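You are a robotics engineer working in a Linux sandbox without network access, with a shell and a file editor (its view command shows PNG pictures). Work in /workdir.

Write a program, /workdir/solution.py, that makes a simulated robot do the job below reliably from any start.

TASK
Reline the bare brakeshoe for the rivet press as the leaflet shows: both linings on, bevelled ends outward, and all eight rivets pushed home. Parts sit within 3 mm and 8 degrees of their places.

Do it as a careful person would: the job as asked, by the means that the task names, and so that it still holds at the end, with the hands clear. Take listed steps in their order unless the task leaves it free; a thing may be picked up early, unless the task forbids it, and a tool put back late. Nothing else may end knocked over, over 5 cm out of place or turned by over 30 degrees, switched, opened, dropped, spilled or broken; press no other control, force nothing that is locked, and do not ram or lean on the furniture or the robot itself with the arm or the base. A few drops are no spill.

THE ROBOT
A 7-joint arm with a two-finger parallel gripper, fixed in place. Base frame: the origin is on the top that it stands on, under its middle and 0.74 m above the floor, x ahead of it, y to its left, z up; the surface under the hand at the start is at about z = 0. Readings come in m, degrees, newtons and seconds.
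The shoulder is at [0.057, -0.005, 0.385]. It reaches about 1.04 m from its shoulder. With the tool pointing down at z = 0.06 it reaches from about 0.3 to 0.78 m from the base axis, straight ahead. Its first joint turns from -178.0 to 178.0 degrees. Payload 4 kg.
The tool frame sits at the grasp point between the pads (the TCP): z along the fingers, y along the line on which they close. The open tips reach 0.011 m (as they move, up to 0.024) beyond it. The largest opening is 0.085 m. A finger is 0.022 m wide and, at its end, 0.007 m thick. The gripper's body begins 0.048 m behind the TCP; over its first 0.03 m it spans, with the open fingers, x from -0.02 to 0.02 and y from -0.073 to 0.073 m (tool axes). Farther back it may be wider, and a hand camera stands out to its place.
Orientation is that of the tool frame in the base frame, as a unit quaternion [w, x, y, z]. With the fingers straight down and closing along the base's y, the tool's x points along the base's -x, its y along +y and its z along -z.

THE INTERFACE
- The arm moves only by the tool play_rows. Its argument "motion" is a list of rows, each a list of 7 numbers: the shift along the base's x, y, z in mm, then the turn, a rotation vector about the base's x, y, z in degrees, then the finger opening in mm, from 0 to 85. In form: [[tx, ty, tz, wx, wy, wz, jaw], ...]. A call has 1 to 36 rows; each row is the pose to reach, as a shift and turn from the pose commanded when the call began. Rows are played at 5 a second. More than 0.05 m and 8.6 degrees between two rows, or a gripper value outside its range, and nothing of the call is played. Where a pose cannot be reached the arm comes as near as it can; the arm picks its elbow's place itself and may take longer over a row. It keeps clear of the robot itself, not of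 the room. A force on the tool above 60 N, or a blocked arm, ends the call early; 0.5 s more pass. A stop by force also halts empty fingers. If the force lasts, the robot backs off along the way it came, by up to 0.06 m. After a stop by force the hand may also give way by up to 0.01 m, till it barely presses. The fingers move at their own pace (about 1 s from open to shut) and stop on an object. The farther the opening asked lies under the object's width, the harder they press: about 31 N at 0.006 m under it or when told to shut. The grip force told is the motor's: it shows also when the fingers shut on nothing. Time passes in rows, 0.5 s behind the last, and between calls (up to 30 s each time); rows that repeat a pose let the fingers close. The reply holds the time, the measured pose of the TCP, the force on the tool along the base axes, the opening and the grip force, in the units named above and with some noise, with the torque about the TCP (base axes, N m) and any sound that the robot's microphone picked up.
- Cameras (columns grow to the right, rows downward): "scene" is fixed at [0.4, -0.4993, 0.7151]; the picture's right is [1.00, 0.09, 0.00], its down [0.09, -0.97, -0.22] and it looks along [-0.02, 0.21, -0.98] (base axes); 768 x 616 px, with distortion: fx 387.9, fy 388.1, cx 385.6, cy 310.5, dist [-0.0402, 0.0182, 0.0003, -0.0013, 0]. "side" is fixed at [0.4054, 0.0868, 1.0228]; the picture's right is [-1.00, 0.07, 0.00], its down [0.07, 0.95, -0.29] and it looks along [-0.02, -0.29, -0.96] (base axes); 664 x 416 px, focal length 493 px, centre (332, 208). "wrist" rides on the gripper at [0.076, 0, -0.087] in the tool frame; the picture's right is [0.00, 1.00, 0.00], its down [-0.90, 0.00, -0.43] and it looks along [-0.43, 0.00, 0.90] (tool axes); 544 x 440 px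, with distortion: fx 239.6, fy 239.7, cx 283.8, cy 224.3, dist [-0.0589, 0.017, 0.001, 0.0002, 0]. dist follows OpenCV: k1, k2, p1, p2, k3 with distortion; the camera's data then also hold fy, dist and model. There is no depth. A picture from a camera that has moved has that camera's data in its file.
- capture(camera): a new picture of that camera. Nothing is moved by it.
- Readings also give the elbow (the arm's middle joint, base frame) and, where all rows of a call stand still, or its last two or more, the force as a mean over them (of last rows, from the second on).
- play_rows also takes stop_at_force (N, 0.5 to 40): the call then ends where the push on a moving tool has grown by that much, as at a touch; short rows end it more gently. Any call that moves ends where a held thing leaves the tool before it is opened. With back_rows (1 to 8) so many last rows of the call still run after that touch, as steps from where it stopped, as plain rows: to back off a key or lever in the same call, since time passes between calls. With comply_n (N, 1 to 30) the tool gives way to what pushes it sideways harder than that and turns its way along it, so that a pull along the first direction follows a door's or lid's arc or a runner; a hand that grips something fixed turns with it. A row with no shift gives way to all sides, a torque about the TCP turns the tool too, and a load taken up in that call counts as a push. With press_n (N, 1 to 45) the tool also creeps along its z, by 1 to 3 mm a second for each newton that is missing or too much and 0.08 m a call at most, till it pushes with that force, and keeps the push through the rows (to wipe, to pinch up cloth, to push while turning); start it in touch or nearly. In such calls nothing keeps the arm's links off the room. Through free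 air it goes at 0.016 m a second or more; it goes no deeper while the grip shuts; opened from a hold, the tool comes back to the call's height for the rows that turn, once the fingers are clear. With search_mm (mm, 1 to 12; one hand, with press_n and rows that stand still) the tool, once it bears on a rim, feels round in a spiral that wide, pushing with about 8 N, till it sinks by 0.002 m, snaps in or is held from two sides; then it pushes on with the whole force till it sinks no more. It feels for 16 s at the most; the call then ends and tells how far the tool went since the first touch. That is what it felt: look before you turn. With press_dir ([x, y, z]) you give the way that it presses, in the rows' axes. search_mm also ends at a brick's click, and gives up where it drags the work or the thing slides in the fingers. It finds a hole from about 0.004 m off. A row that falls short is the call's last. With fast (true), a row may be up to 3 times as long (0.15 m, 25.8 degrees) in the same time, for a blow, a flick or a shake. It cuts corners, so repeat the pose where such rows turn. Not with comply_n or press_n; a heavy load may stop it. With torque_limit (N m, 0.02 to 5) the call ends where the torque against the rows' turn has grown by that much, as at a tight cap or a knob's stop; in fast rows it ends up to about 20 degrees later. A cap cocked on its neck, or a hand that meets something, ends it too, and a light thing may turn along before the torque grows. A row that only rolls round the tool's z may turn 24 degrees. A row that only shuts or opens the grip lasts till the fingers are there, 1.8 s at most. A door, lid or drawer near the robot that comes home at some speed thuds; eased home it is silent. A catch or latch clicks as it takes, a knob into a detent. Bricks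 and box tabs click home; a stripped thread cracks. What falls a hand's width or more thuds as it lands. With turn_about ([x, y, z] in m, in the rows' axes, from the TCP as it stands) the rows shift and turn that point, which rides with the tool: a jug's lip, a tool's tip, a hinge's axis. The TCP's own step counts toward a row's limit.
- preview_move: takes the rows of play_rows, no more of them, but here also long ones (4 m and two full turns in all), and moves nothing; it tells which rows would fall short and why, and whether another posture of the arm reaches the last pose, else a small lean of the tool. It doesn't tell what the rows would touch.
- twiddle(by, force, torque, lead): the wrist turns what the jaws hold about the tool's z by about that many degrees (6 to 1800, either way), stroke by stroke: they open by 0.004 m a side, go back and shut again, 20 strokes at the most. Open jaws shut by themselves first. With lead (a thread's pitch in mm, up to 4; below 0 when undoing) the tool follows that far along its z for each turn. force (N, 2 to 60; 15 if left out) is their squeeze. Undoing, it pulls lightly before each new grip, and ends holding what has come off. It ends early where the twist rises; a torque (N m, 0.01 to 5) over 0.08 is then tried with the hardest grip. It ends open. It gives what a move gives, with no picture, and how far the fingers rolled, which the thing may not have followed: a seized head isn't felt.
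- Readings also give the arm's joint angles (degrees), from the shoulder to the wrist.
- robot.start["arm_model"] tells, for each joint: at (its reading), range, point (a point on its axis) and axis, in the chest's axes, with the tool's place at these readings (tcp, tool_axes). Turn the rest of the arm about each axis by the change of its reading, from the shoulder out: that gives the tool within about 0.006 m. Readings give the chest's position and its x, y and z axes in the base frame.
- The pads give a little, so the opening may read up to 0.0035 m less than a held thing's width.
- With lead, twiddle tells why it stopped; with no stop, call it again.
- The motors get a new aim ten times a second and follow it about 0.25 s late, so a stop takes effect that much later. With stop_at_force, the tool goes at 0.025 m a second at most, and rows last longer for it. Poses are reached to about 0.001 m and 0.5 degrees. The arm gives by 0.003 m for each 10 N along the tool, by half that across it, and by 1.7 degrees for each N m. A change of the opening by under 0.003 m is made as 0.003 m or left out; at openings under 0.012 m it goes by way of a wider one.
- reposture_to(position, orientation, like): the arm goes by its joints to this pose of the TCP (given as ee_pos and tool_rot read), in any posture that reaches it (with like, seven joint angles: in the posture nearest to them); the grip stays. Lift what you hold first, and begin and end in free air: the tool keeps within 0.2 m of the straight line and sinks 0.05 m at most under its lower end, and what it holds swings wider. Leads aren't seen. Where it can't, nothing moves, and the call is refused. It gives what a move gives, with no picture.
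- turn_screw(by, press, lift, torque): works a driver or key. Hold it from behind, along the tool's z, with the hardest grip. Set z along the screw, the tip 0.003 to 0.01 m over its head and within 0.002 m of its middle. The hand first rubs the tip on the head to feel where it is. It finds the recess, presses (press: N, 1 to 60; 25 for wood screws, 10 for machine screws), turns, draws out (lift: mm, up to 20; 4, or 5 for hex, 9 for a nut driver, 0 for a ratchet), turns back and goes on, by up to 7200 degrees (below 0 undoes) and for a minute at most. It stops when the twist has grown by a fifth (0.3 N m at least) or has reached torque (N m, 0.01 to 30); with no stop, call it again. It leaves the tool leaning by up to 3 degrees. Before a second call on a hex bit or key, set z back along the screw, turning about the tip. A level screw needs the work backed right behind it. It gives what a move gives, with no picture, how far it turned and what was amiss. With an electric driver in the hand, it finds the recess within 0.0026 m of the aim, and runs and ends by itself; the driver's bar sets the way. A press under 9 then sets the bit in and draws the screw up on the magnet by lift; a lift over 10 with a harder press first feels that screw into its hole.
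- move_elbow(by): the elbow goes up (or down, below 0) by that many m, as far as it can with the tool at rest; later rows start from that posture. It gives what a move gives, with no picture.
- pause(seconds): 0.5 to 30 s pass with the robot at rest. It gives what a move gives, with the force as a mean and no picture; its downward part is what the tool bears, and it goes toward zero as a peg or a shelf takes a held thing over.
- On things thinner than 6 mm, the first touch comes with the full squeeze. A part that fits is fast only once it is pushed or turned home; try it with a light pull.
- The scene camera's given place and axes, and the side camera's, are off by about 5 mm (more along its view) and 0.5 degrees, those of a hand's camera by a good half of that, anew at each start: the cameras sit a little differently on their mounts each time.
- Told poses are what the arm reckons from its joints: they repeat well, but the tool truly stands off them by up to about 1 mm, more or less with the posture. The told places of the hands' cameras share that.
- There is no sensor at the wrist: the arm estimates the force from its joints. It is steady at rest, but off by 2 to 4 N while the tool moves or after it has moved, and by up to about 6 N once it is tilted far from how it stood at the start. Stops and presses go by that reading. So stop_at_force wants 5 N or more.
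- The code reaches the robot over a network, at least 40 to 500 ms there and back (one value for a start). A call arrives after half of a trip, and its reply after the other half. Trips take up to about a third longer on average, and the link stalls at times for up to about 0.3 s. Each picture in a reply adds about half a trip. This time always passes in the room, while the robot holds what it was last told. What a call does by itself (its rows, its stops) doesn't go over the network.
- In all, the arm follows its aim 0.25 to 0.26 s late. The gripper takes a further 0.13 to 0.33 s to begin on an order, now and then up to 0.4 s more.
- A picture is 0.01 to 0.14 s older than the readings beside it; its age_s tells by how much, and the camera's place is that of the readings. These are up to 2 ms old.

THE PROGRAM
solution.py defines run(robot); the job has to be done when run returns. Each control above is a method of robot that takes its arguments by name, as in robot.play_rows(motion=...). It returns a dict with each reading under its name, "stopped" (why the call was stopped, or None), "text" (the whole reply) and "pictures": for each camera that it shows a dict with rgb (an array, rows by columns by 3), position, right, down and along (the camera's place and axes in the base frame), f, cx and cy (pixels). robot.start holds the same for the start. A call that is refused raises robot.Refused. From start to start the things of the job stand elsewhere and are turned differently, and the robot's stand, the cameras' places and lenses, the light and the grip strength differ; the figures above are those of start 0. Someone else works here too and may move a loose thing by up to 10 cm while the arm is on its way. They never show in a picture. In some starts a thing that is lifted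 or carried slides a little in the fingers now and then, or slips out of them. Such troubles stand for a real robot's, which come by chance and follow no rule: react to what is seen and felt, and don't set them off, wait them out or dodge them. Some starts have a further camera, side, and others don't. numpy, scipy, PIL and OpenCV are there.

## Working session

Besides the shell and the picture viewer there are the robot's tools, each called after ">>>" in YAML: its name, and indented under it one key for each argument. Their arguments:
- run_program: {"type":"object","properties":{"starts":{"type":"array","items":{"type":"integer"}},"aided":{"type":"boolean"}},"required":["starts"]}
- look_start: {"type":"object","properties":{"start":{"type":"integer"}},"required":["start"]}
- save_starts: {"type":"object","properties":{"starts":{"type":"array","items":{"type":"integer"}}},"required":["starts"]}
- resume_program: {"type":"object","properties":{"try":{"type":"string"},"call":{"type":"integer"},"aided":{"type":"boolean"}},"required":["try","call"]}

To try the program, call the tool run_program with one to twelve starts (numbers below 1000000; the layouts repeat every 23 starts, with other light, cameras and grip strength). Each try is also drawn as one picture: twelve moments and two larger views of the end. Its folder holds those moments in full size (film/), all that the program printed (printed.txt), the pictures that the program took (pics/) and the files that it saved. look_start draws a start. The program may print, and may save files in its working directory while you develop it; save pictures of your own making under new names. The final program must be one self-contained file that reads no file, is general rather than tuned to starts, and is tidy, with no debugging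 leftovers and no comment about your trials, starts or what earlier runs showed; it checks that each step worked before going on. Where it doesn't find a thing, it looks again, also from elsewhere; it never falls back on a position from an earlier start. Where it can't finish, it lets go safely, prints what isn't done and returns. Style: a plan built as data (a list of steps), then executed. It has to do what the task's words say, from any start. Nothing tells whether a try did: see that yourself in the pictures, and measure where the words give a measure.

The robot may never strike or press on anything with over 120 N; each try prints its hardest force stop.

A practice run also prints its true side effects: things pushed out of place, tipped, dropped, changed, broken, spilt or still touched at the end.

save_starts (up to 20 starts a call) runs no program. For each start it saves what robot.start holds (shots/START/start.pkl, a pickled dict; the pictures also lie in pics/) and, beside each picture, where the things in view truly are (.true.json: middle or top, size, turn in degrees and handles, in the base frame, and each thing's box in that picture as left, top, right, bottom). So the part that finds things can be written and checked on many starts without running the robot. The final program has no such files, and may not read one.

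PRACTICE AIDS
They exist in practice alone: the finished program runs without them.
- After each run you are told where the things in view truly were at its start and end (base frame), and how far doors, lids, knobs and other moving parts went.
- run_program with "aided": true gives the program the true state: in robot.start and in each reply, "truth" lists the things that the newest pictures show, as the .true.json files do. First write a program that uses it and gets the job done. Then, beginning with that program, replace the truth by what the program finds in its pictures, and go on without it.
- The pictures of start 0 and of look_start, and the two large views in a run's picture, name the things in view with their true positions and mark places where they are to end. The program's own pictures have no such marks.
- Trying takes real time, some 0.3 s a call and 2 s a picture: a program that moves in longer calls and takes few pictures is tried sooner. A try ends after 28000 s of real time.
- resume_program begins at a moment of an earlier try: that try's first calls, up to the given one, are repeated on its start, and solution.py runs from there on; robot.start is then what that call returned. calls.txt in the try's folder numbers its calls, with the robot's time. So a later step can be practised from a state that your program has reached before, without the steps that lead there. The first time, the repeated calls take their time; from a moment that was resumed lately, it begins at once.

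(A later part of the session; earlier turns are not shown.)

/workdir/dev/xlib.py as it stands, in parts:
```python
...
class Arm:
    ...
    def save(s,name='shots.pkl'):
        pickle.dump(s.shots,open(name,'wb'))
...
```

>>> run_program:
  starts: [2]
  aided: true

```text
start 2: the program ran to its end; ended at 68 s after 57 calls; force stops 0; side effects: none; picture: runs/004_start2/film.png
truly, at the start (base frame, m): brake lining middle [0.185, 0.515, 0.017], turned 14.0 degrees; lining rivet middle [0.402, 0.624, 0.024], turned -171.0 degrees; lining rivet middle [0.295, 0.539, 0.024], turned 26.0 degrees; lining rivet middle [0.313, 0.592, 0.024], turned -179.0 degrees; lining rivet middle [0.395, 0.53, 0.024], turned -176.0 degrees; brake lining middle [0.23, 0.016, 0.023], turned -90.0 degrees; lining rivet middle [0.409, 0.025, 0.024], turned 31.0 degrees; lining rivet middle [0.309, -0.041, 0.024], turned -135.0 degrees; lining rivet middle [0.404, -0.067, 0.024], turned -178.0 degrees; lining rivet middle [0.337, 0.055, 0.017], turned -81.0 degrees; lining leaflet middle [0.559, 0.271, 0.133], turned -90.0 degrees; bare brakeshoe middle [0.265, 0.28, 0.054], turned -90.0 degrees; lining board middle [0.305, 0.28, 0.011], turned -90.0 degrees
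truly, at the end (base frame, m): brake lining middle [0.185, 0.515, 0.017], turned 14.0 degrees; lining rivet middle [0.402, 0.624, 0.024], turned -171.0 degrees; lining rivet middle [0.295, 0.539, 0.024], turned 26.0 degrees; lining rivet middle [0.313, 0.592, 0.024], turned -179.0 degrees; lining rivet middle [0.395, 0.53, 0.024], turned -176.0 degrees; brake lining middle [0.23, 0.016, 0.023], turned -90.0 degrees; lining rivet middle [0.409, 0.025, 0.024], turned 31.0 degrees; lining rivet middle [0.309, -0.041, 0.024], turned -135.0 degrees; lining rivet middle [0.404, -0.067, 0.024], turned -178.0 degrees; lining rivet middle [0.337, 0.055, 0.017], turned -81.0 degrees; bare brakeshoe middle [0.265, 0.28, 0.054], turned -90.0 degrees; lining board middle [0.305, 0.28, 0.011], turned -90.0 degrees; lining leaflet middle [0.559, 0.271, 0.133], turned -90.0 degrees; blue shorts middle [0.295, -0.224, 0.033], its own corners (two of the hem, then the upper outer ends) [[0.287, -0.276, 0.001], [0.404, -0.271, 0.001], [0.418, -0.163, 0.003], [0.269, -0.136, 0.003]], the middle of its top edge [0.374, -0.208, 0.001], 18% lying open
 'size': [0.012, 0.012, 0.023], 'yaw': -81.0, 'tilt': 81, 'foot_top_z': [0.006, 0.027]}, {'name': 'bare brakeshoe', 'centre': [0.265, 0.28, 0.054], 'size': [0.3, 0.09, 0.083], 'yaw': -90.0, 'tilt': 0, 'foot_top_z': [0.012, 0.095]}, {'name': 'lining board', 'centre': [0.305, 0.28, 0.011], 'size': [0.72, 0.28, 0.021], 'yaw': -90.0, 'tilt': 0, 'foot_top_z': [0.0, 0.021]}, {'name': 'lining leaflet', 'centre': [0.559, 0.271, 0.133], 'size': [0.42, 0.193, 0.265], 'yaw': -90.0, 'tilt': 0, 'foot_top_z': [0.0, 0.265]}]
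None t 54.9 p [0.2372, 0.0111, 0.0751] err [ 5.2 -4.9  7.7] [ -0.33   0.11 -11.79] F [1.0, -1.1, 0.0] gap 0.0853 0.1 | None ['out of reach, approached as far as the arm can: row 6 (row 6: joint 5, 7 at its end (1 is at the shoulder); short by 0.004 m and 5.0 degrees)', "joints allow a turn about the tool's z of: [360.0, 0.0]"]
None t 56.4 p [0.2484, 0.0114, 0.0819] err [ 5.5 -4.6  6.4] [ -3.24  -0.01 -11.4 ] F [-0.3, -0.4, -0.8] gap 0.0853 0.0 | None ["joints allow a turn about the tool's z of: [360.0, 0.0]"]
None t 58.0 p [0.2981, 0.011, 0.2326] err [ 5.2 -5.   7.1] [ -3.13  -0.26 -11.44] F [0.2, -1.1, -1.5] gap 0.0853 0.1 | None ["joints allow a turn about the tool's z of: [360.0, 0.0]"]
None t 61.2 p [0.3355, 0.0952, 0.207] err [ 5.5 -4.8  7. ] [ -0.16  -4.87 -11.04] F [-0.1, 0.3, 0.3] gap 0.0853 0.1 | None ["joints allow a turn about the tool's z of: [320.0, -110.0]"]
jaw t 62.4 p [0.3355, 0.0954, 0.207] err [ 5.5 -4.6  7. ] [ -0.16  -4.87 -10.88] F [-0.2, 0.1, 0.4] gap 0.0603 0.0 | None ['mean force: [-0.21, 0.11, 0.35]', "joints allow a turn about the tool's z of: [320.0, -110.0]"]
jaw t 63.9 p [0.3355, 0.0954, 0.207] err [ 5.5 -4.6  7. ] [ -0.16  -4.87 -10.88] F [-0.2, 0.1, 0.4] gap 0.0403 0.0 | None ['mean force: [-0.18, 0.1, 0.37]', "joints allow a turn about the tool's z of: [320.0, -110.0]"]
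jaw t 65.2 p [0.3355, 0.0954, 0.2069] err [ 5.5 -4.6  6.9] [ -0.16  -4.87 -10.88] F [-0.2, 0.1, 0.4] gap 0.0252 0.1 | None ['mean force: [-0.18, 0.09, 0.38]', "joints allow a turn about the tool's z of: [320.0, -110.0]"]
jaw t 66.5 p [0.3355, 0.0954, 0.2069] err [ 5.5 -4.6  6.9] [ -0.16  -4.87 -10.88] F [-0.2, 0.1, 0.4] gap 0.0125 0.1 | None ['mean force: [-0.18, 0.11, 0.38]', "joints allow a turn about the tool's z of: [320.0, -110.0]"]
jaw t 67.8 p [0.3355, 0.0954, 0.2069] err [ 5.5 -4.6  6.9] [ -0.16  -4.87 -10.88] F [-0.3, 0.2, 0.4] gap 0.0 27.5 | None ['mean force: [-0.2, 0.14, 0.34]', "joints allow a turn about the tool's z of: [320.0, -110.0]"]
```

```bash
cd /workdir; ls runs/004_start2 runs/004_start2/pics | head -80 | tr '\n' ' '; cut -c1-600 runs/004_start2/printed.txt | head -50; head -20 runs/004_start2/calls.txt
cat > dev/mont.py <<'E'
import sys
from PIL import Image, ImageDraw
def mont(files,out,cols=3,scale=1.0):
    ims=[Image.open(f).convert('RGB') if isinstance(f,str) else Image.fromarray(f) for f in files]
    w,h=ims[0].size; w=int(w*scale);h=int(h*scale)
    M=Image.new('RGB',(w*min(cols,len(ims)),h*((len(ims)+cols-1)//cols)))
    for k,im in enumerate(ims):
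        im=im.resize((w,h),Image.BICUBIC)
        if isinstance(files[k],str): ImageDraw.Draw(im).text((2,2),files[k].split('/')[-1][:-4],fill=(255,255,0))
        M.paste(im,((k%cols)*w,(k//cols)*h))
    M.save(out)
if __name__=='__main__': mont(sys.argv[4:],sys.argv[1],int(sys.argv[2]),float(sys.argv[3]))
E
python3 dev/mont.py view/a.png 4 0.9 $(ls runs/004_start2/pics/*wrist.png | sed -n 2,13p)
```

```text
runs/004_start2: calls.txt film film.png pics printed.txt shots.pkl solution.py  runs/004_start2/pics: 000_scene.json 000_scene.png 000_side.json 000_side.png 000_wrist.json 000_wrist.png 005_wrist.json 005_wrist.png 007_wrist.json 007_wrist.png 010_wrist.json 010_wrist.png 012_wrist.json 012_wrist.png 015_wrist.json 015_wrist.png 017_wrist.json 017_wrist.png 020_wrist.json 020_wrist.png 022_wrist.json 022_wrist.png 025_wrist.json 025_wrist.png 027_wrist.json 027_wrist.png 030_wrist.json 030_wrist.png 032_wrist.json 032_wrist.png 034_wrist.json 034_wrist.png 037_wrist.json 037_wrist.png 041_wrist.json 041_wrist.png 043_wrist.json 043_wrist.png 046_wrist.json 046_wrist.png 048_wrist.json 048_wrist.png 051_wrist.json 051_wrist.png 053_wrist.json 053_wrist.png 058_wrist.json 058_wrist.png 060_wrist.json 060_wrist.png 062_wrist.json 062_wrist.png 065_wrist.json 065_wrist.png 067_wrist.json 067_wrist.png 068_scene.json 068_scene.png <class 'list'>
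[{'name': 'brake lining', 'centre': [0.185, 0.515, 0.017], 'size': [0.131, 0.056, 0.021], 'yaw': 14.0, 'tilt': 6, 'foot_top_z': [0.0, 0.034]}, {'name': 'lining rivet', 'centre': [0.402, 0.624, 0.024], 'size': [0.012, 0.012, 0.023], 'yaw': -171.0, 'tilt': 0, 'foot_top_z': [0.012, 0.035]}, {'name': 'lining rivet', 'centre': [0.295, 0.539, 0.024], 'size': [0.012, 0.012, 0.023], 'yaw': 26.0, 'tilt': 0, 'foot_top_z': [0.012, 0.035]}, {'name': 'lining rivet', 'centre': [0.313, 0.592, 0.024], 'size': [0.012, 0.012, 0.023], 'yaw': -179.0, 'tilt': 0, 'foot_top_z': [0.012, 0.035]}, {'name': 'lining rive
a t 1.0 p [0.3349, 0.3392, 0.3126] err [-0.5  0.3  0.5] [ 0.   -0.11  0.  ] F [0.1, 0.6, 0.1] gap 0.0853 0.2 | None ["joints allow a turn about the tool's z of: [360.0, -110.0]"]
t: 1.0
ee_pos: [0.3349, 0.3392, 0.3126]
tool_rot: [0.001, 0.0, 1.0, 0.0]
force: [0.1, 0.6, 0.1]
moment: [0.06, 0.08, -0.03]
finger_gap: 0.0853
gripper_force: 0.2
joint angles: [43.7, 23.0, -10.0, 96.1, 4.5, 61.2, 124.9]
elbow: [0.1819, 0.1092, 0.7729]
joints allow a turn about the tool's z of: [360.0, -110.0]
chest position: [0.0001, -0.0002, 0.3849]
chest axes: [[1.0, 0.0, 0.0], [0.0, 1.0, 0.0], [0.0, 0.0, 1.0]]
['stopped', 'text', 't', 'ee_pos', 'tool_rot', 'force', 'moment', 'finger_gap', 'gripper_force', 'joint angles', 'elbow', "joints allow a turn about the tool's z of", 'chest position', 'chest axes', 'truth', 'pictures'] []
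would fall short: row 1 (row 1: joint 4 at its end (1 is at the shoulder); short by 0.13 m and 27.0 degrees; no clear posture reaches the last pose from here; it does with the tool turned by [0.0, 15.0, 0.0] degrees about the base axes)
{'stopped': None, 'text': 'would fall short: row 4, 5 (row 4: joint 7 at its end (1 is at the shoulder); short by 0.015 m and 3.0 degrees; no clear posture reaches the last pose from here; it does with the tool turned by [30.0, 0.0, 0.0] degrees about the base axes)', 'would fall short': 'row 4, 5 (row 4: joint 7 at its end (1 is at the shoulder); short by 0.015 m and 3.0 degrees; no clear posture reaches the last pose from here; it does with the tool turned by [30.0, 0.0, 0.0] degrees about the base axes)', 'truth': [{'name': 'brake lining', 'centre': [0.185, 0.515, 0.017], 'size': [0.131, 0.
taken [{'name': 'brake lining', 'centre': [0.185, 0.515, 0.017], 'size': [0.131, 0.056, 0.021], 'yaw': 14.0, 'tilt': 6, 'foot_top_z': [0.0, 0.034]}, {'name': 'lining rivet', 'centre': [0.402, 0.624, 0.024], 'size': [0.012, 0.012, 0.023], 'yaw': -171.0, 'tilt': 0, 'foot_top_z': [0.012, 0.035]}, {'name': 'lining rivet', 'centre': [0.295, 0.539, 0.024], 'size': [0.012, 0.012, 0.023], 'yaw': 26.0, 'tilt': 0, 'foot_top_z': [0.012, 0.035]}, {'name': 'lining rivet', 'centre': [0.313, 0.592, 0.024], 'size': [0.012, 0.012, 0.023], 'yaw': -179.0, 'tilt': 0, 'foot_top_z': [0.012, 0.035]}, {'name': 'linin
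None t 54.9 p [0.2372, 0.0111, 0.0751] err [ 5.2 -4.9  7.7] [ -0.33   0.11 -11.79] F [1.0, -1.1, 0.0] gap 0.0853 0.1 | None ['out of reach, approached as far as the arm can: row 6 (row 6: joint 5, 7 at its end (1 is at the shoulder); short by 0.004 m and 5.0 degrees)', "joints allow a turn about the tool's z of: [360.0, 0.0]"]
None t 56.4 p [0.2484, 0.0114, 0.0819] err [ 5.5 -4.6  6.4] [ -3.24  -0.01 -11.4 ] F [-0.3, -0.4, -0.8] gap 0.0853 0.0 | None ["joints allow a turn about the tool's z of: [360.0, 0.0]"]
None t 58.0 p [0.2981, 0.011, 0.2326] err [ 5.2 -5.   7.1] [ -3.13  -0.26 -11.44] F [0.2, -1.1, -1.5] gap 0.0853 0.1 | None ["joints allow a turn about the tool's z of: [360.0, 0.0]"]
None t 61.2 p [0.3355, 0.0952, 0.207] err [ 5.5 -4.8  7. ] [ -0.16  -4.87 -11.04] F [-0.1, 0.3, 0.3] gap 0.0853 0.1 | None ["joints allow a turn about the tool's z of: [320.0, -110.0]"]
jaw t 62.4 p [0.3355, 0.0954, 0.207] err [ 5.5 -4.6  7. ] [ -0.16  -4.87 -10.88] F [-0.2, 0.1, 0.4] gap 0.0603 0.0 | None ['mean force: [-0.21, 0.11, 0.35]', "joints allow a turn about the tool's z of: [320.0, -110.0]"]
jaw t 63.9 p [0.3355, 0.0954, 0.207] err [ 5.5 -4.6  7. ] [ -0.16  -4.87 -10.88] F [-0.2, 0.1, 0.4] gap 0.0403 0.0 | None ['mean force: [-0.18, 0.1, 0.37]', "joints allow a turn about the tool's z of: [320.0, -110.0]"]
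jaw t 65.2 p [0.3355, 0.0954, 0.2069] err [ 5.5 -4.6  6.9] [ -0.16  -4.87 -10.88] F [-0.2, 0.1, 0.4] gap 0.0252 0.1 | None ['mean force: [-0.18, 0.09, 0.38]', "joints allow a turn about the tool's z of: [320.0, -110.0]"]
jaw t 66.5 p [0.3355, 0.0954, 0.2069] err [ 5.5 -4.6  6.9] [ -0.16  -4.87 -10.88] F [-0.2, 0.1, 0.4] gap 0.0125 0.1 | None ['mean force: [-0.18, 0.11, 0.38]', "joints allow a turn about the tool's z of: [320.0, -110.0]"]
jaw t 67.8 p [0.3355, 0.0954, 0.2069] err [ 5.5 -4.6  6.9] [ -0.16  -4.87 -10.88] F [-0.3, 0.2, 0.4] gap 0.0 27.5 | None ['mean force: [-0.2, 0.14, 0.34]', "joints allow a turn about the tool's z of: [320.0, -110.0]"]
1 1.0 s play_rows
2 1.1 s preview_move
3 1.1 s preview_move
4 2.9 s play_rows
5 3.0 s capture
6 4.4 s play_rows
7 4.5 s capture
8 6.1 s play_rows
9 6.2 s capture
10 10.8 s play_rows
11 10.9 s capture
12 12.6 s play_rows
13 12.7 s capture
14 16.1 s play_rows
15 16.2 s capture
16 19.6 s play_rows
17 19.7 s capture
18 23.1 s play_rows
19 23.2 s capture
20 26.6 s play_rows
```

View /workdir/view/a.png

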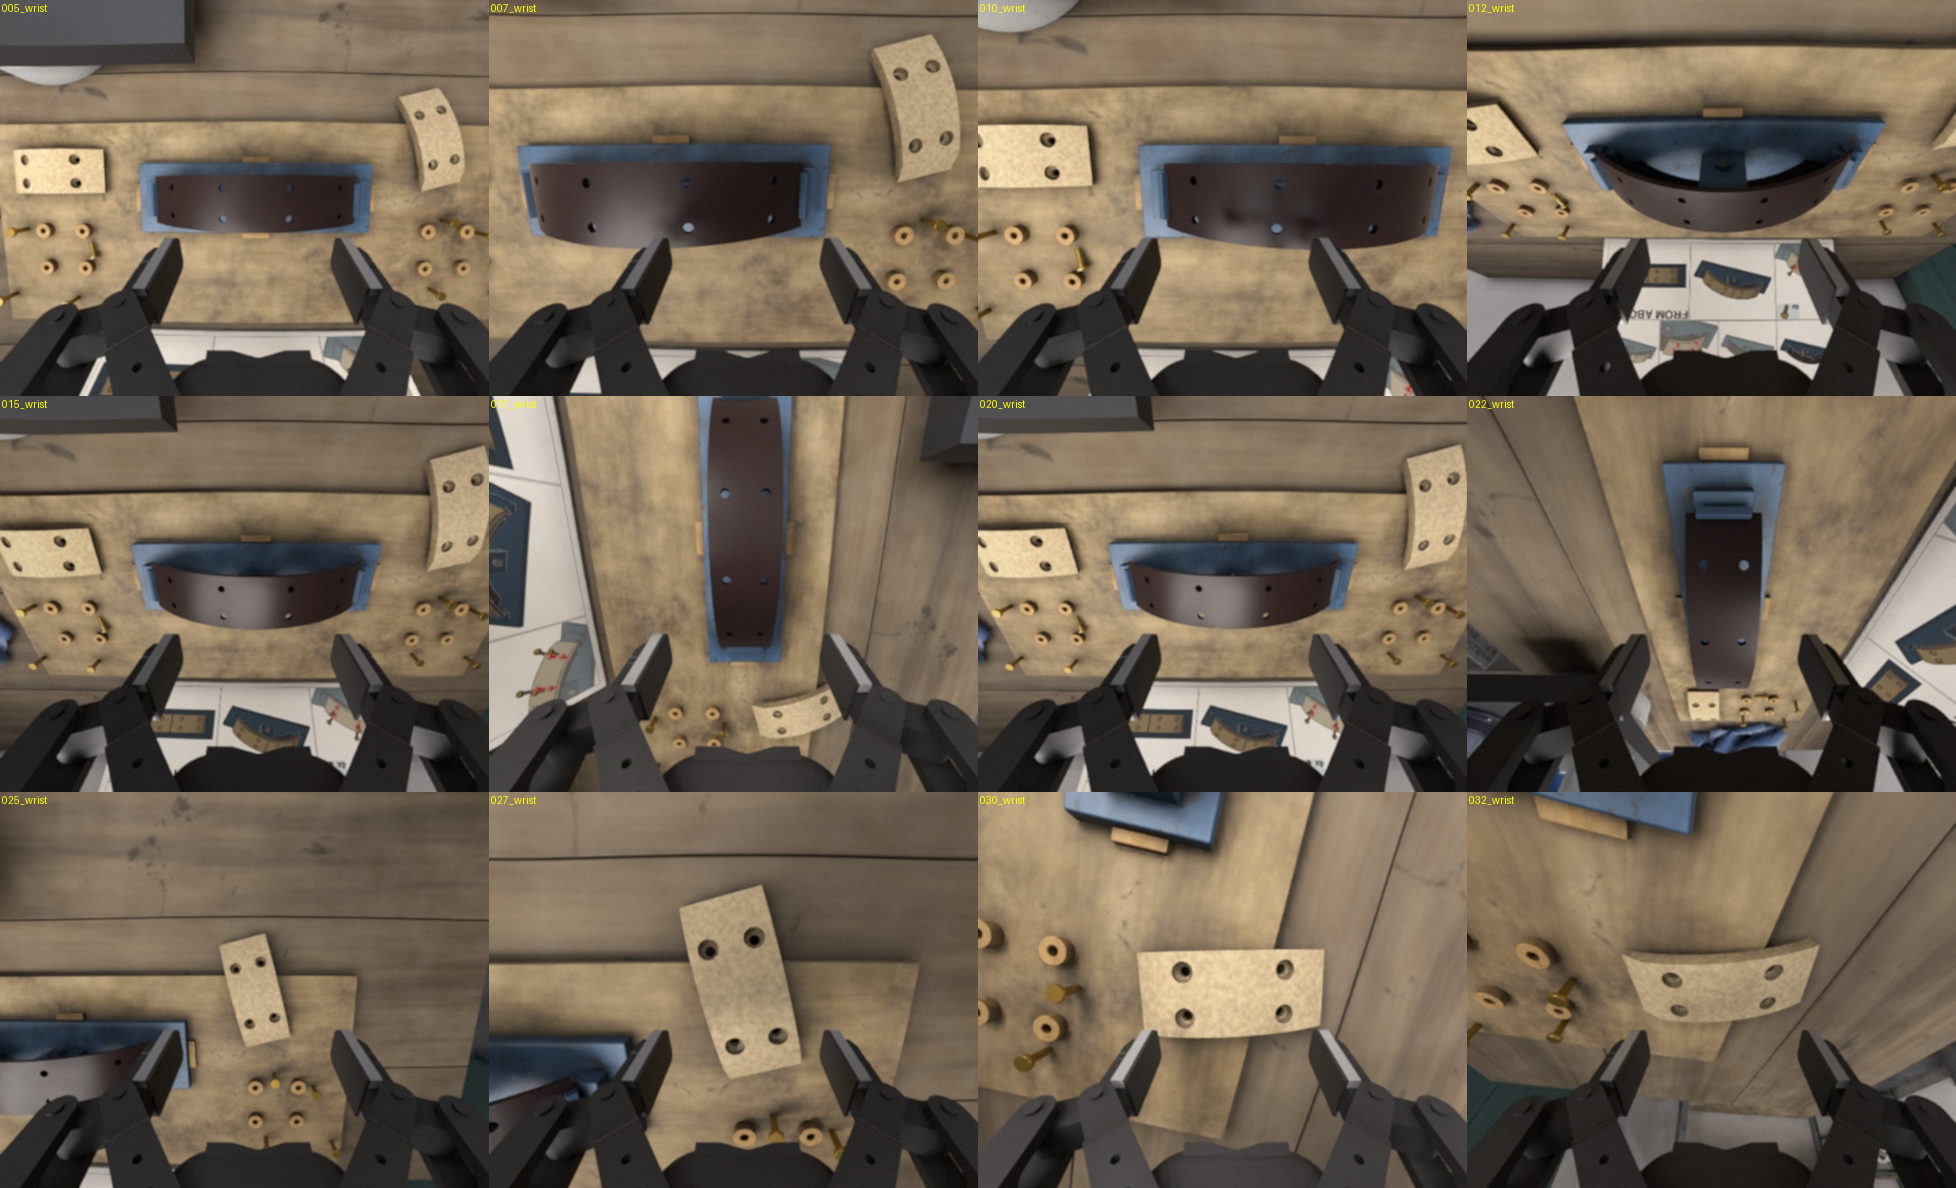

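```bash
cd /workdir; python3 dev/mont.py view/a.png 4 0.9 $(ls runs/004_start2/pics/*wrist.png | sed -n '15,26p'); python3 -c "
from PIL import Image
P='runs/004_start2/pics/'
M=Image.new('RGB',(1600,1100))
M.paste(Image.open(P+'032_wrist.png').crop((20,140,420,290)).resize((1600,600),Image.BICUBIC),(0,0))
M.paste(Image.open(P+'012_wrist.png').crop((80,120,480,270)).resize((1600,600),Image.BICUBIC).point(lambda v:255*(v/255)**.6),(0,550))
M.save('view/b.png')"
```

```text
(no output)
```

View /workdir/view/a.png

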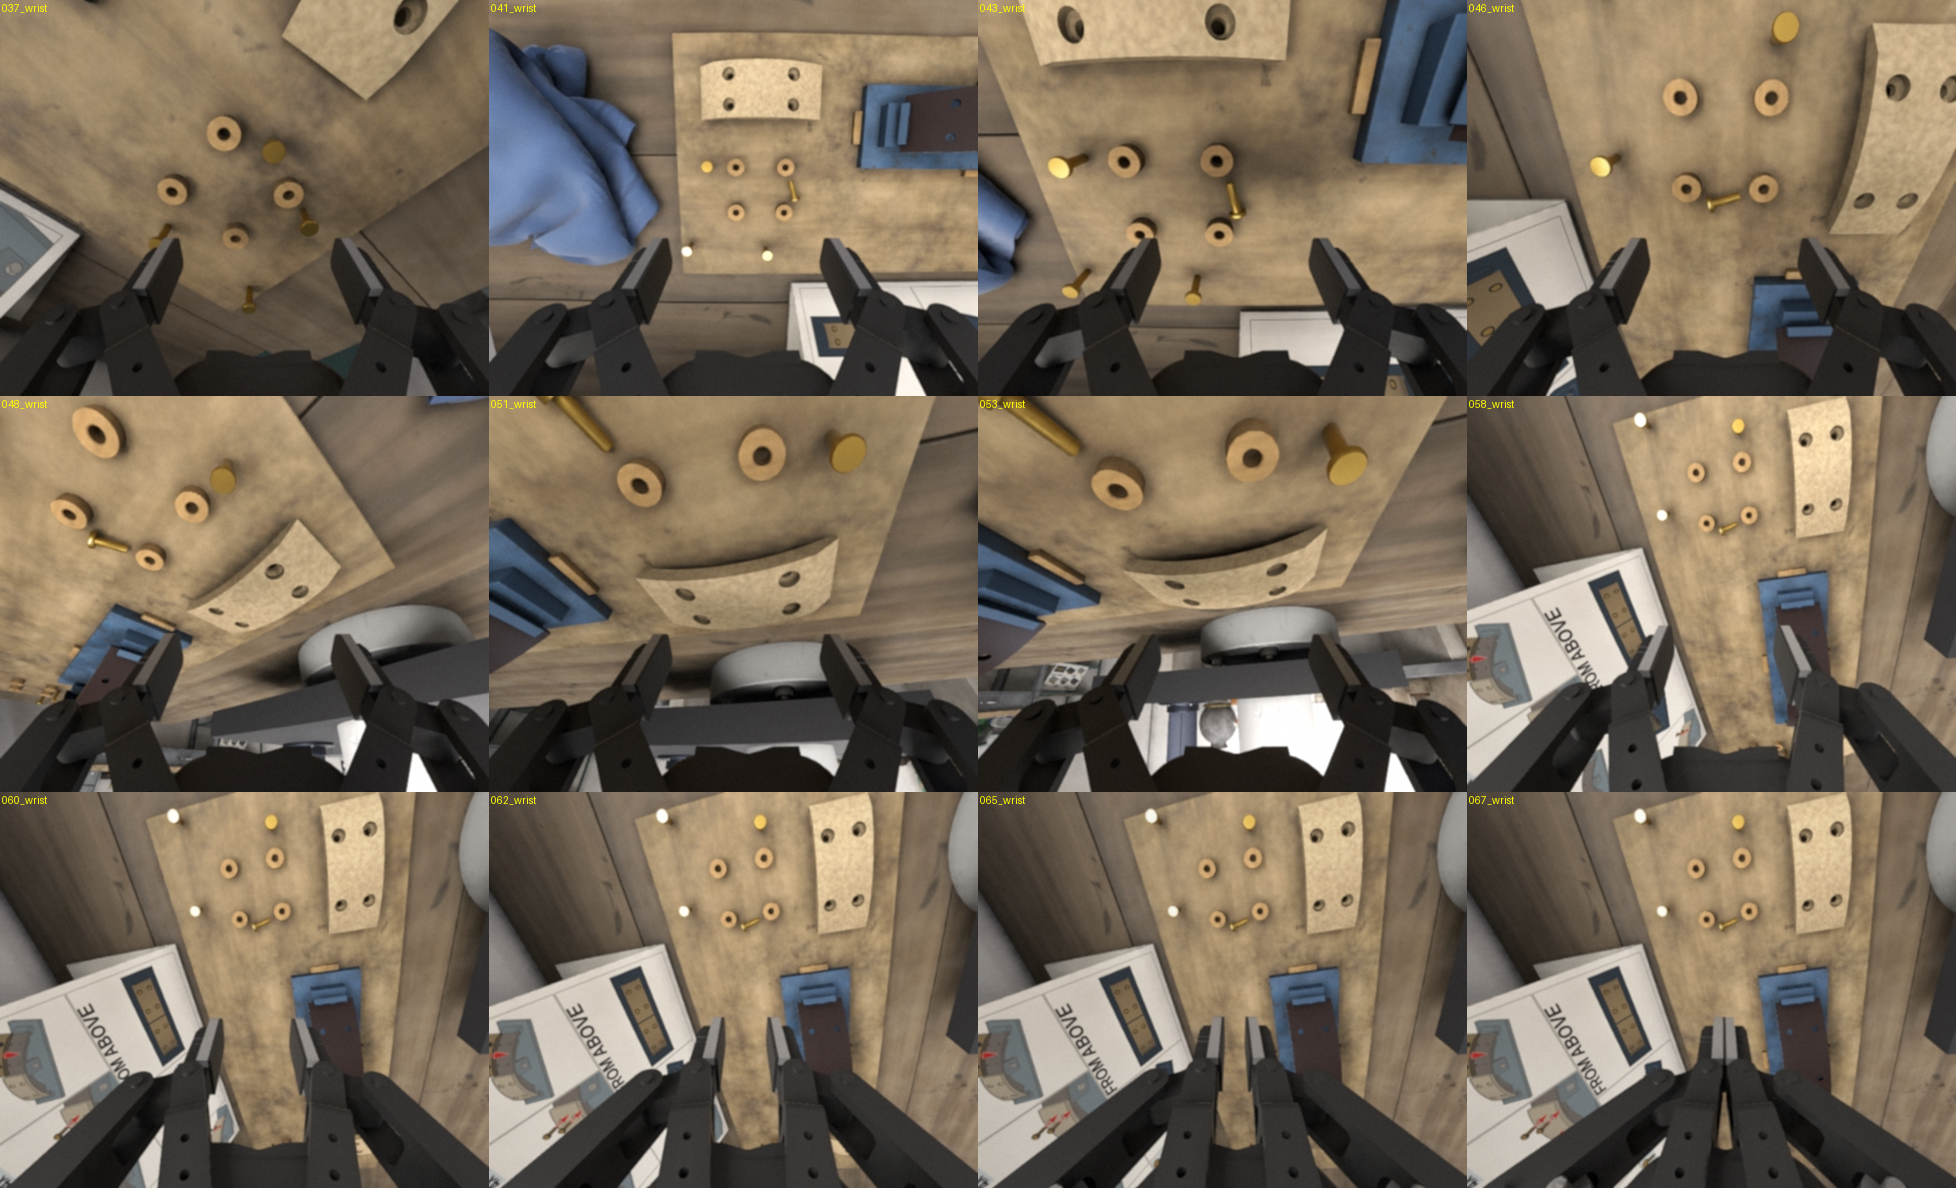

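View /workdir/view/b.png

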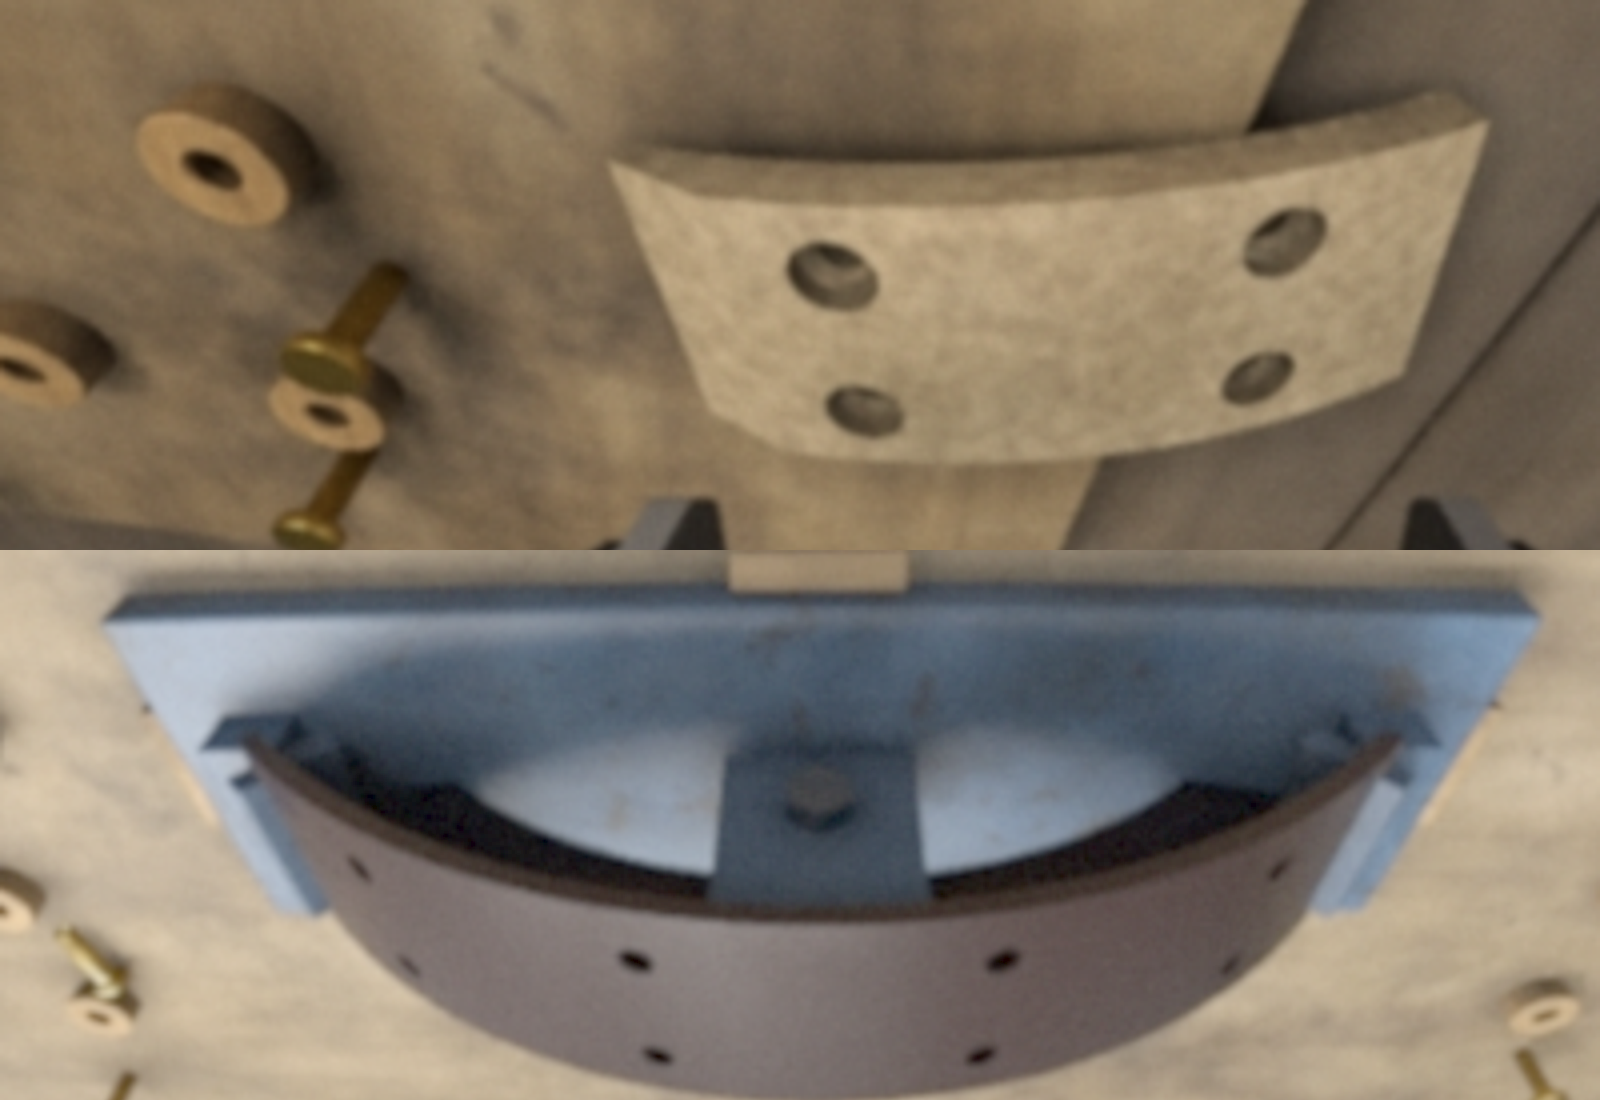

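```bash
cd /workdir; cat > dev/vis.py <<'E'
import numpy as np, cv2, pickle
from scipy.spatial.transform import Rotation as Rot
from scipy.optimize import least_squares
from scipy.ndimage import map_coordinates
from PIL import Image
np.set_printoptions(precision=4, suppress=True, linewidth=160)
def q2R(q): return Rot.from_quat([q[1],q[2],q[3],q[0]]).as_matrix()
def rv(v): return Rot.from_rotvec(np.radians(np.array(v,float))).as_matrix()
class View:
    def __init__(s,r,cam='wrist'):
        p=r['pictures'][cam]; s.r=r; s.rgb=p['rgb']; s.img=s.rgb.astype(np.float32)
        s.c=np.array(p['position'],float)*1000; U,_,V=np.linalg.svd(np.c_[p['right'],p['down'],p['along']]); s.R=U@V
        s.f=np.array([p['f'],p.get('fy',p['f'])]); s.pp=np.array([p['cx'],p['cy']]); s.d=np.array(p.get('dist',np.zeros(5)),float)
        s.tp=np.array(r['ee_pos'])*1000; s.tR=q2R(r['tool_rot'])
    def proj(s,P,he=np.zeros(6)):
        Q=((P-s.c)@s.R-he[:3])@rv(he[3:6]); z=np.maximum(Q[...,2],1); x=Q[...,0]/z; y=Q[...,1]/z
        r2=np.minimum(x*x+y*y,4); k1,k2,p1,p2,k3=s.d; g=1+k1*r2+k2*r2*r2
        return np.stack([x*g+2*p1*x*y+p2*(r2+2*x*x),y*g+p1*(r2+2*y*y)+2*p2*x*y],-1)*s.f*(1+(he[6] if len(he)>6 else 0))+s.pp+(he[7:9] if len(he)>7 else 0)
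def sample(img,uv):
    return np.stack([map_coordinates(img[...,c],[uv[...,1],uv[...,0]],order=1,mode='nearest') for c in range(3)],-1)
def gripmask(uv):
    poly=np.array([[0,370],[60,325],[125,315],[170,258],[208,258],[208,310],[185,350],[200,385],[385,385],[385,340],[362,290],[362,258],[398,258],[440,315],[500,330],[544,365],[544,440],[0,440]],np.float32)
    return np.array([cv2.pointPolygonTest(poly,(float(a),float(b)),False)<0 and 4<a<540 and 4<b<436 for a,b in uv])
def edges(v,P,T,he,rng):
    uv=v.proj(P,he); t=v.proj(P+T*.3,he)-uv; t/=np.linalg.norm(t,axis=1)[:,None]+1e-9; n=np.c_[-t[:,1],t[:,0]]
    o=np.arange(-rng-1,rng+1.01,.25); pr=sum(sample(v.img,uv[:,None]+n[:,None]*o[None,:,None]+k*t[:,None]) for k in(-.7,0,.7))/3
    g=np.linalg.norm(pr[:,6:]-pr[:,:-6],axis=2); o=o[3:-3]
    pk=(g[:,1:-1]>=g[:,:-2])&(g[:,1:-1]>g[:,2:]); sc=g[:,1:-1]*pk*np.exp(-.5*(o[1:-1]/rng)**2); k=sc.argmax(1)+1; i=np.arange(len(k))
    a,b,c=g[i,k-1],g[i,k],g[i,k+1]; d=o[k]+.25*.5*(a-c)/np.minimum(a-2*b+c,-1e-6)
    ok=(sc.max(1)>7)&gripmask(uv)
    return uv+n*d[:,None],n,ok
def line(a,b,step=3,trim=1.5):
    a=np.array(a,float);b=np.array(b,float);L=np.linalg.norm(b-a);t=(b-a)/L;n=step
    return a+np.linspace(trim,L-trim,n)[:,None]*t,np.tile(t,(n,1))
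def arc(R,a0,a1,y,n):
    a=np.radians(np.linspace(a0,a1,n)); return np.c_[R*np.sin(a),np.full(n,y),R*np.cos(a)],np.c_[np.cos(a),0*a,-np.sin(a)],np.c_[np.sin(a),0*a,np.cos(a)]
def hole(R,a,y,r,n=20):
    b=np.linspace(0,2*np.pi,n,endpoint=False); M=rv([0,a,0]); x=r*np.cos(b)
    return np.c_[x,y+r*np.sin(b),np.sqrt(R*R-x*x)]@M.T,np.c_[-np.sin(b),np.cos(b),0*b]@M.T,np.tile(M[:,2],(n,1))
def draw(v,uv,uv2=None,scale=3,pad=15):
    x0,y0=np.maximum(uv.min(0)-pad,0).astype(int); x1,y1=(uv.max(0)+pad).astype(int)
    im=cv2.resize(v.rgb[y0:y1,x0:x1],None,fx=scale,fy=scale,interpolation=cv2.INTER_CUBIC)
    for U,col in((uv,(0,255,0)),(uv2,(255,0,0))):
        if U is not None:
            for a in U: cv2.circle(im,tuple((((a-[x0,y0]+.5)*scale-.5)*16).astype(int).tolist()),12,col,-1,cv2.LINE_AA,4)
    return im
def pack(ims,out,W=1900):
    x=y=h=0;pos=[]
    for im in ims:
        if x+im.shape[1]>W: x=0;y+=h;h=0
        pos.append((x,y));x+=im.shape[1];h=max(h,im.shape[0])
    M=Image.new('RGB',(max(p[0]+im.shape[1] for p,im in zip(pos,ims)),y+h))
    for p,im in zip(pos,ims): M.paste(Image.fromarray(im),p)
    M.save(out)
E
cat > dev/m1.py <<'E'
import sys; sys.path.insert(0,'dev')
from vis import *
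S=pickle.load(open('runs/004_start2/shots.pkl','rb'))
V=[View(s) for s in S[1:9]]
names='x y z yaw R a1 a2 hy hr w aend pz pl pw'.split()
x=np.array([265,280,95,-90,160,13,37,16,3.2,28,47,20,150,45]+[0]*9,float)
def model(x):
    d=dict(zip(names,x)); R=d['R']; E=[]
    for sa in(-1,1):
        for sy in(-1,1):
            for a in(d['a1'],d['a2']): E.append(hole(R,sa*a,sy*d['hy'],d['hr']))
        E.append(arc(R,-42,42,sa*d['w'],40))
    zp=d['pz']-d['z']+R
    for s in(-1,1):
        for a,b in(([s*d['pl'],-d['pw'],zp],[s*d['pl'],d['pw'],zp]),([-d['pl'],s*d['pw'],zp],[-100,s*d['pw'],zp]),([d['pl'],s*d['pw'],zp],[100,s*d['pw'],zp])):
            E.append((*line(a,b,12),np.tile([0,0,1.],(12,1))))
    P,T,N=[np.vstack(e) for e in zip(*E)]; M=rv([0,0,d['yaw']])
    return P@M.T+[d['x'],d['y'],d['z']-R],T@M.T,N@M.T
if __name__=='__main__':
  for rng in(8,6,4,3,2,2,1.5,1.5):
    P,T,N=model(x); obs=[]
    for v in V:
        q,n,ok=edges(v,P,T,x[14:],rng); D=v.c-P; ok&=(D*N).sum(1)/np.linalg.norm(D,axis=1)>.45; obs.append((q,n,ok))
    def res(x):
        P=model(x)[0]; return np.concatenate([((v.proj(P[ok],x[14:])-q[ok])*n[ok]).sum(1) for v,(q,n,ok) in zip(V,obs)]+[x[14:]/np.array([3,3,3,.3,.3,.3,.01,1,1])*(.2 if rng<3 else 10)])
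    r=least_squares(res,x,loss='cauchy',f_scale=rng/5); x=r.x; print(rng,np.median(abs(r.fun)),dict(zip(names,x.round(2).tolist())),x[14:])
  pack([draw(v,v.proj(model(x)[0][ok],x[14:]),None,2.5) for v,(q,n,ok) in list(zip(V,obs))[1:6]],'view/a.png')
E
python3 dev/m1.py
```

```text
Traceback (most recent call last):
  File "/workdir/dev/m1.py", line 4, in <module>
    V=[View(s) for s in S[1:9]]
       ~~~~^^^
  File "/workdir/dev/vis.py", line 14, in __init__
    s.tp=np.array(r['ee_pos'])*1000; s.tR=q2R(r['tool_rot'])
                  ~^^^^^^^^^^
KeyError: 'ee_pos'
```

View /workdir/view/a.png

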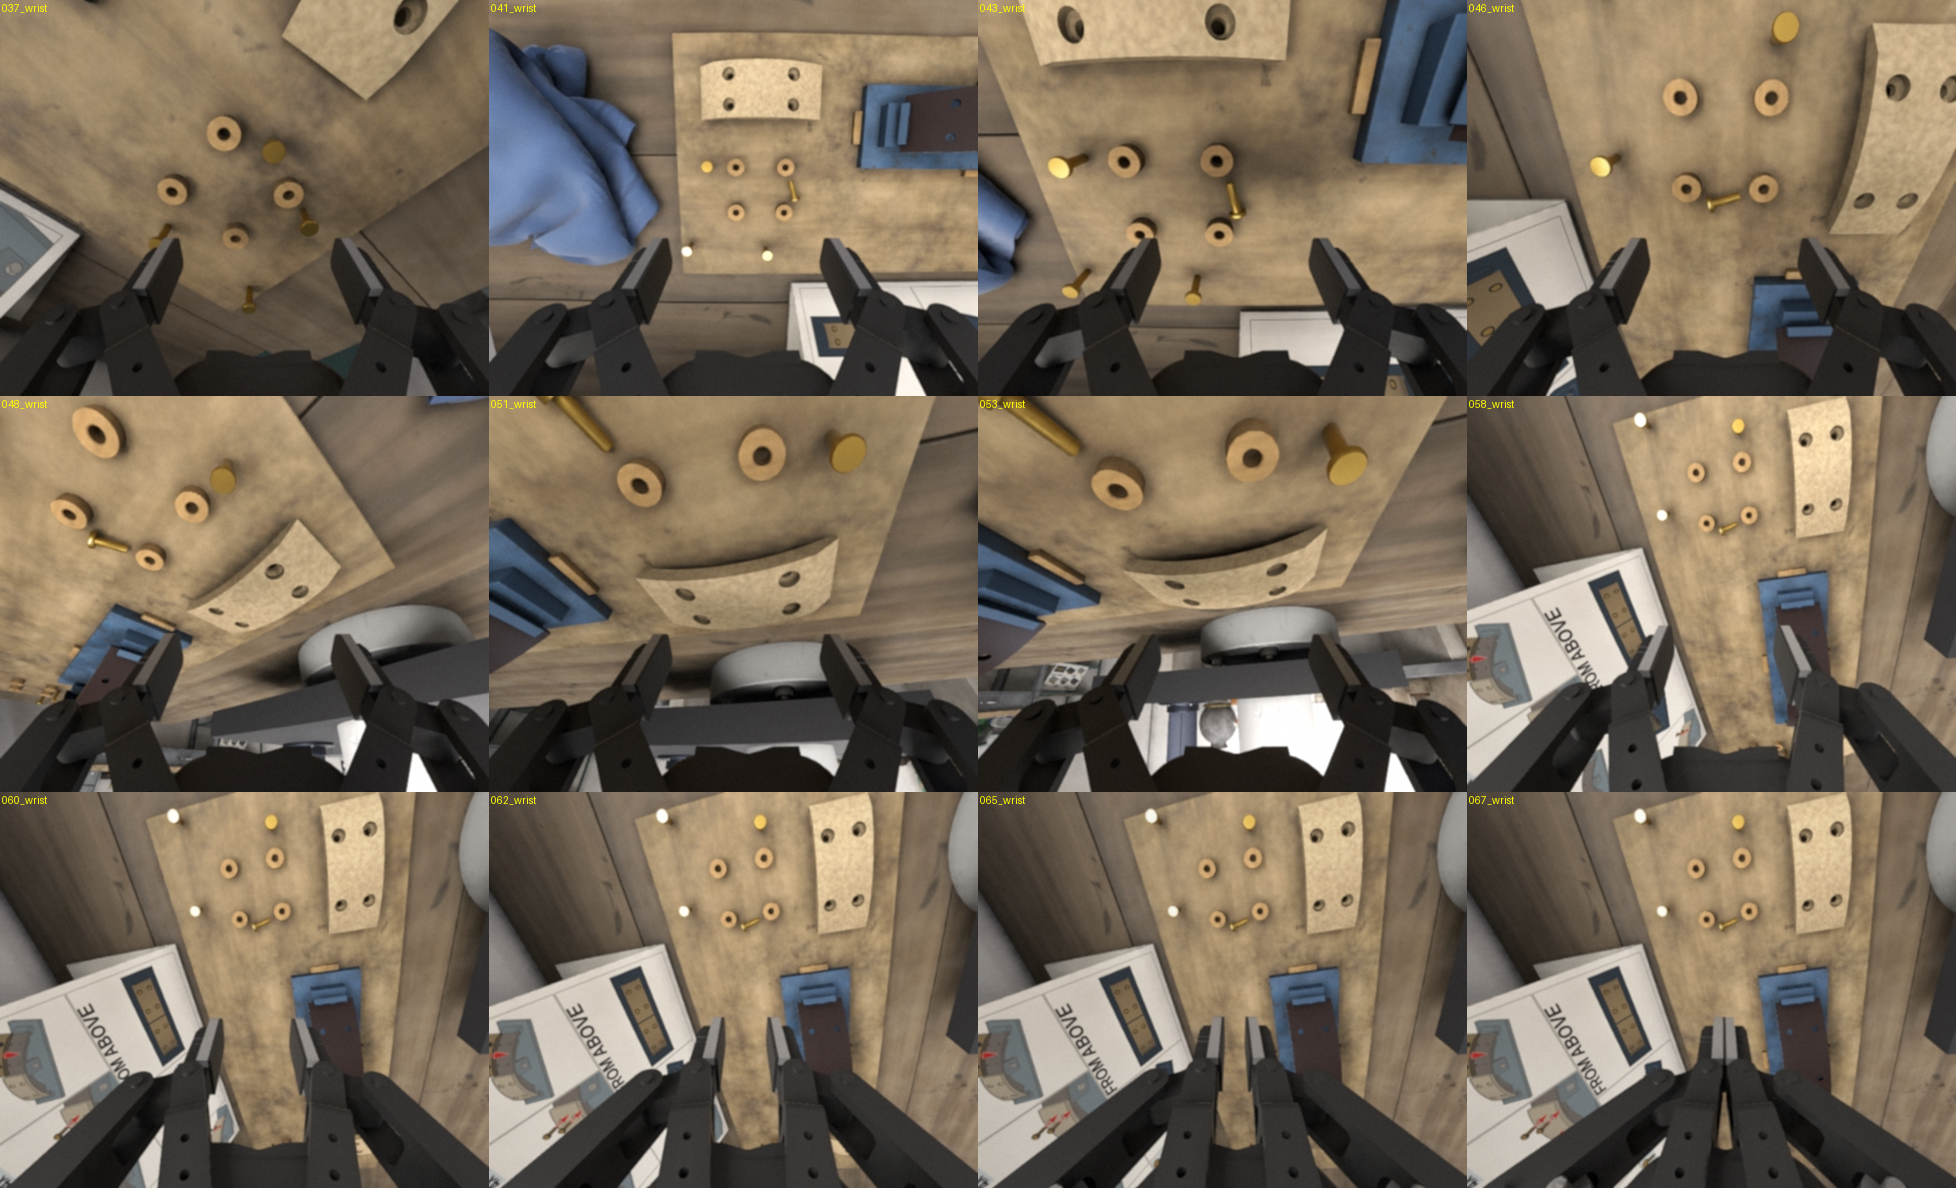

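```bash
cd /workdir; rm view/a.png view/b.png; sed -i '/s.tp=np.array/d' dev/vis.py; python3 -c "
import pickle
S=pickle.load(open('runs/004_start2/shots.pkl','rb')); print({k:v for k,v in S[1].items() if k not in('truth','pictures')}); print({k:v for k,v in S[1]['pictures']['wrist'].items() if k!='rgb'})
for i in range(6):
  p=pickle.load(open(f'shots/{i}/start.pkl','rb'))['pictures']['wrist']; print(p['f'],p['fy'],p['cx'],p['cy'],p['dist'])
"; python3 dev/m1.py
```

```text
{'stopped': None, 'text': 'taken', 'taken': '', 'tag': 'shoe'}
{'position': array([0.2453, 0.2789, 0.2991]), 'right': array([-0.0027,  1.    ,  0.0039]), 'down': array([0.9964, 0.0024, 0.0843]), 'along': array([ 0.0843,  0.0041, -0.9964]), 'f': 239.6, 'cx': 283.8, 'cy': 224.3, 'fy': 239.7, 'dist': array([-0.0589,  0.017 ,  0.001 ,  0.0002,  0.    ]), 'model': 'radial', 'age_s': 0.103}
239.6 239.7 283.8 224.3 [-0.0589  0.017   0.001   0.0002  0.    ]
239.6 239.7 283.8 224.3 [-0.0589  0.017   0.001   0.0002  0.    ]
239.6 239.7 283.8 224.3 [-0.0589  0.017   0.001   0.0002  0.    ]
239.6 239.7 283.8 224.3 [-0.0589  0.017   0.001   0.0002  0.    ]
239.6 239.7 283.8 224.3 [-0.0589  0.017   0.001   0.0002  0.    ]
239.6 239.7 283.8 224.3 [-0.0589  0.017   0.001   0.0002  0.    ]
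8 0.4836122633418918 {'x': 264.97, 'y': 279.59, 'z': 94.3, 'yaw': -89.74, 'R': 158.85, 'a1': 12.32, 'a2': 35.52, 'hy': 15.3, 'hr': 1.68, 'w': 27.97, 'aend': 48.66, 'pz': 23.53, 'pl': 148.85, 'pw': 44.42} [-0.5782 -1.3283 -0.0231 -0.5002 -0.033  -0.2442  0.0061 -0.0445 -0.0175]
6 0.44142828702575726 {'x': 265.01, 'y': 279.48, 'z': 94.4, 'yaw': -89.73, 'R': 162.21, 'a1': 11.83, 'a2': 34.29, 'hy': 15.08, 'hr': 2.35, 'w': 27.93, 'aend': 1561652.77, 'pz': 23.68, 'pl': 149.07, 'pw': 44.39} [-0.6538 -1.195   0.3075 -0.4891 -0.023  -0.2788  0.0028 -0.061  -0.0469]
4 0.3212436274489686 {'x': 265.0, 'y': 279.43, 'z': 94.43, 'yaw': -89.71, 'R': 164.01, 'a1': 11.5, 'a2': 33.62, 'hy': 14.9, 'hr': 2.89, 'w': 27.83, 'aend': 959379139.27, 'pz': 23.71, 'pl': 149.09, 'pw': 44.32} [-1.3328 -1.371   1.2237 -0.0243 -0.1951 -0.2928 -0.0001 -1.6599 -2.3249]
3 0.2947218792426523 {'x': 265.01, 'y': 279.45, 'z': 94.34, 'yaw': -89.72, 'R': 164.42, 'a1': 11.41, 'a2': 33.49, 'hy': 14.86, 'hr': 3.04, 'w': 27.8, 'aend': 1918758278.53, 'pz': 23.7, 'pl': 149.03, 'pw': 44.28} [-1.3293 -1.4476  1.3781 -0.0136 -0.2119 -0.298  -0.0001 -1.7324 -2.4579]
2 0.2820556445512543 {'x': 264.99, 'y': 279.47, 'z': 94.27, 'yaw': -89.74, 'R': 164.27, 'a1': 11.44, 'a2': 33.55, 'hy': 14.87, 'hr': 3.13, 'w': 27.85, 'aend': -149663145725.39, 'pz': 23.68, 'pl': 149.08, 'pw': 44.3} [-1.1679 -1.5244  0.823  -0.2993 -0.1399 -0.28    0.0014 -1.2278 -1.2647]
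2 0.27433758629154015 {'x': 264.98, 'y': 279.46, 'z': 94.25, 'yaw': -89.74, 'R': 164.31, 'a1': 11.45, 'a2': 33.55, 'hy': 14.87, 'hr': 3.16, 'w': 27.87, 'aend': 1346968311528.54, 'pz': 23.65, 'pl': 149.1, 'pw': 44.29} [-1.102  -1.5356  0.6194 -0.3364 -0.135  -0.274   0.0021 -1.1189 -1.1054]
1.5 0.2666183108610869 {'x': 264.99, 'y': 279.46, 'z': 94.25, 'yaw': -89.74, 'R': 164.01, 'a1': 11.48, 'a2': 33.63, 'hy': 14.89, 'hr': 3.18, 'w': 27.87, 'aend': -21551492984456.71, 'pz': 23.61, 'pl': 149.11, 'pw': 44.28} [-1.1049 -1.561   0.5736 -0.3691 -0.1269 -0.2794  0.0023 -1.0869 -0.9732]
1.5 0.2720582370913206 {'x': 264.99, 'y': 279.46, 'z': 94.24, 'yaw': -89.74, 'R': 163.96, 'a1': 11.5, 'a2': 33.64, 'hy': 14.9, 'hr': 3.19, 'w': 27.87, 'aend': -35568381976300.62, 'pz': 23.6, 'pl': 149.11, 'pw': 44.28} [-1.135  -1.5647  0.5218 -0.3799 -0.1259 -0.2812  0.0026 -1.1192 -0.9288]
```

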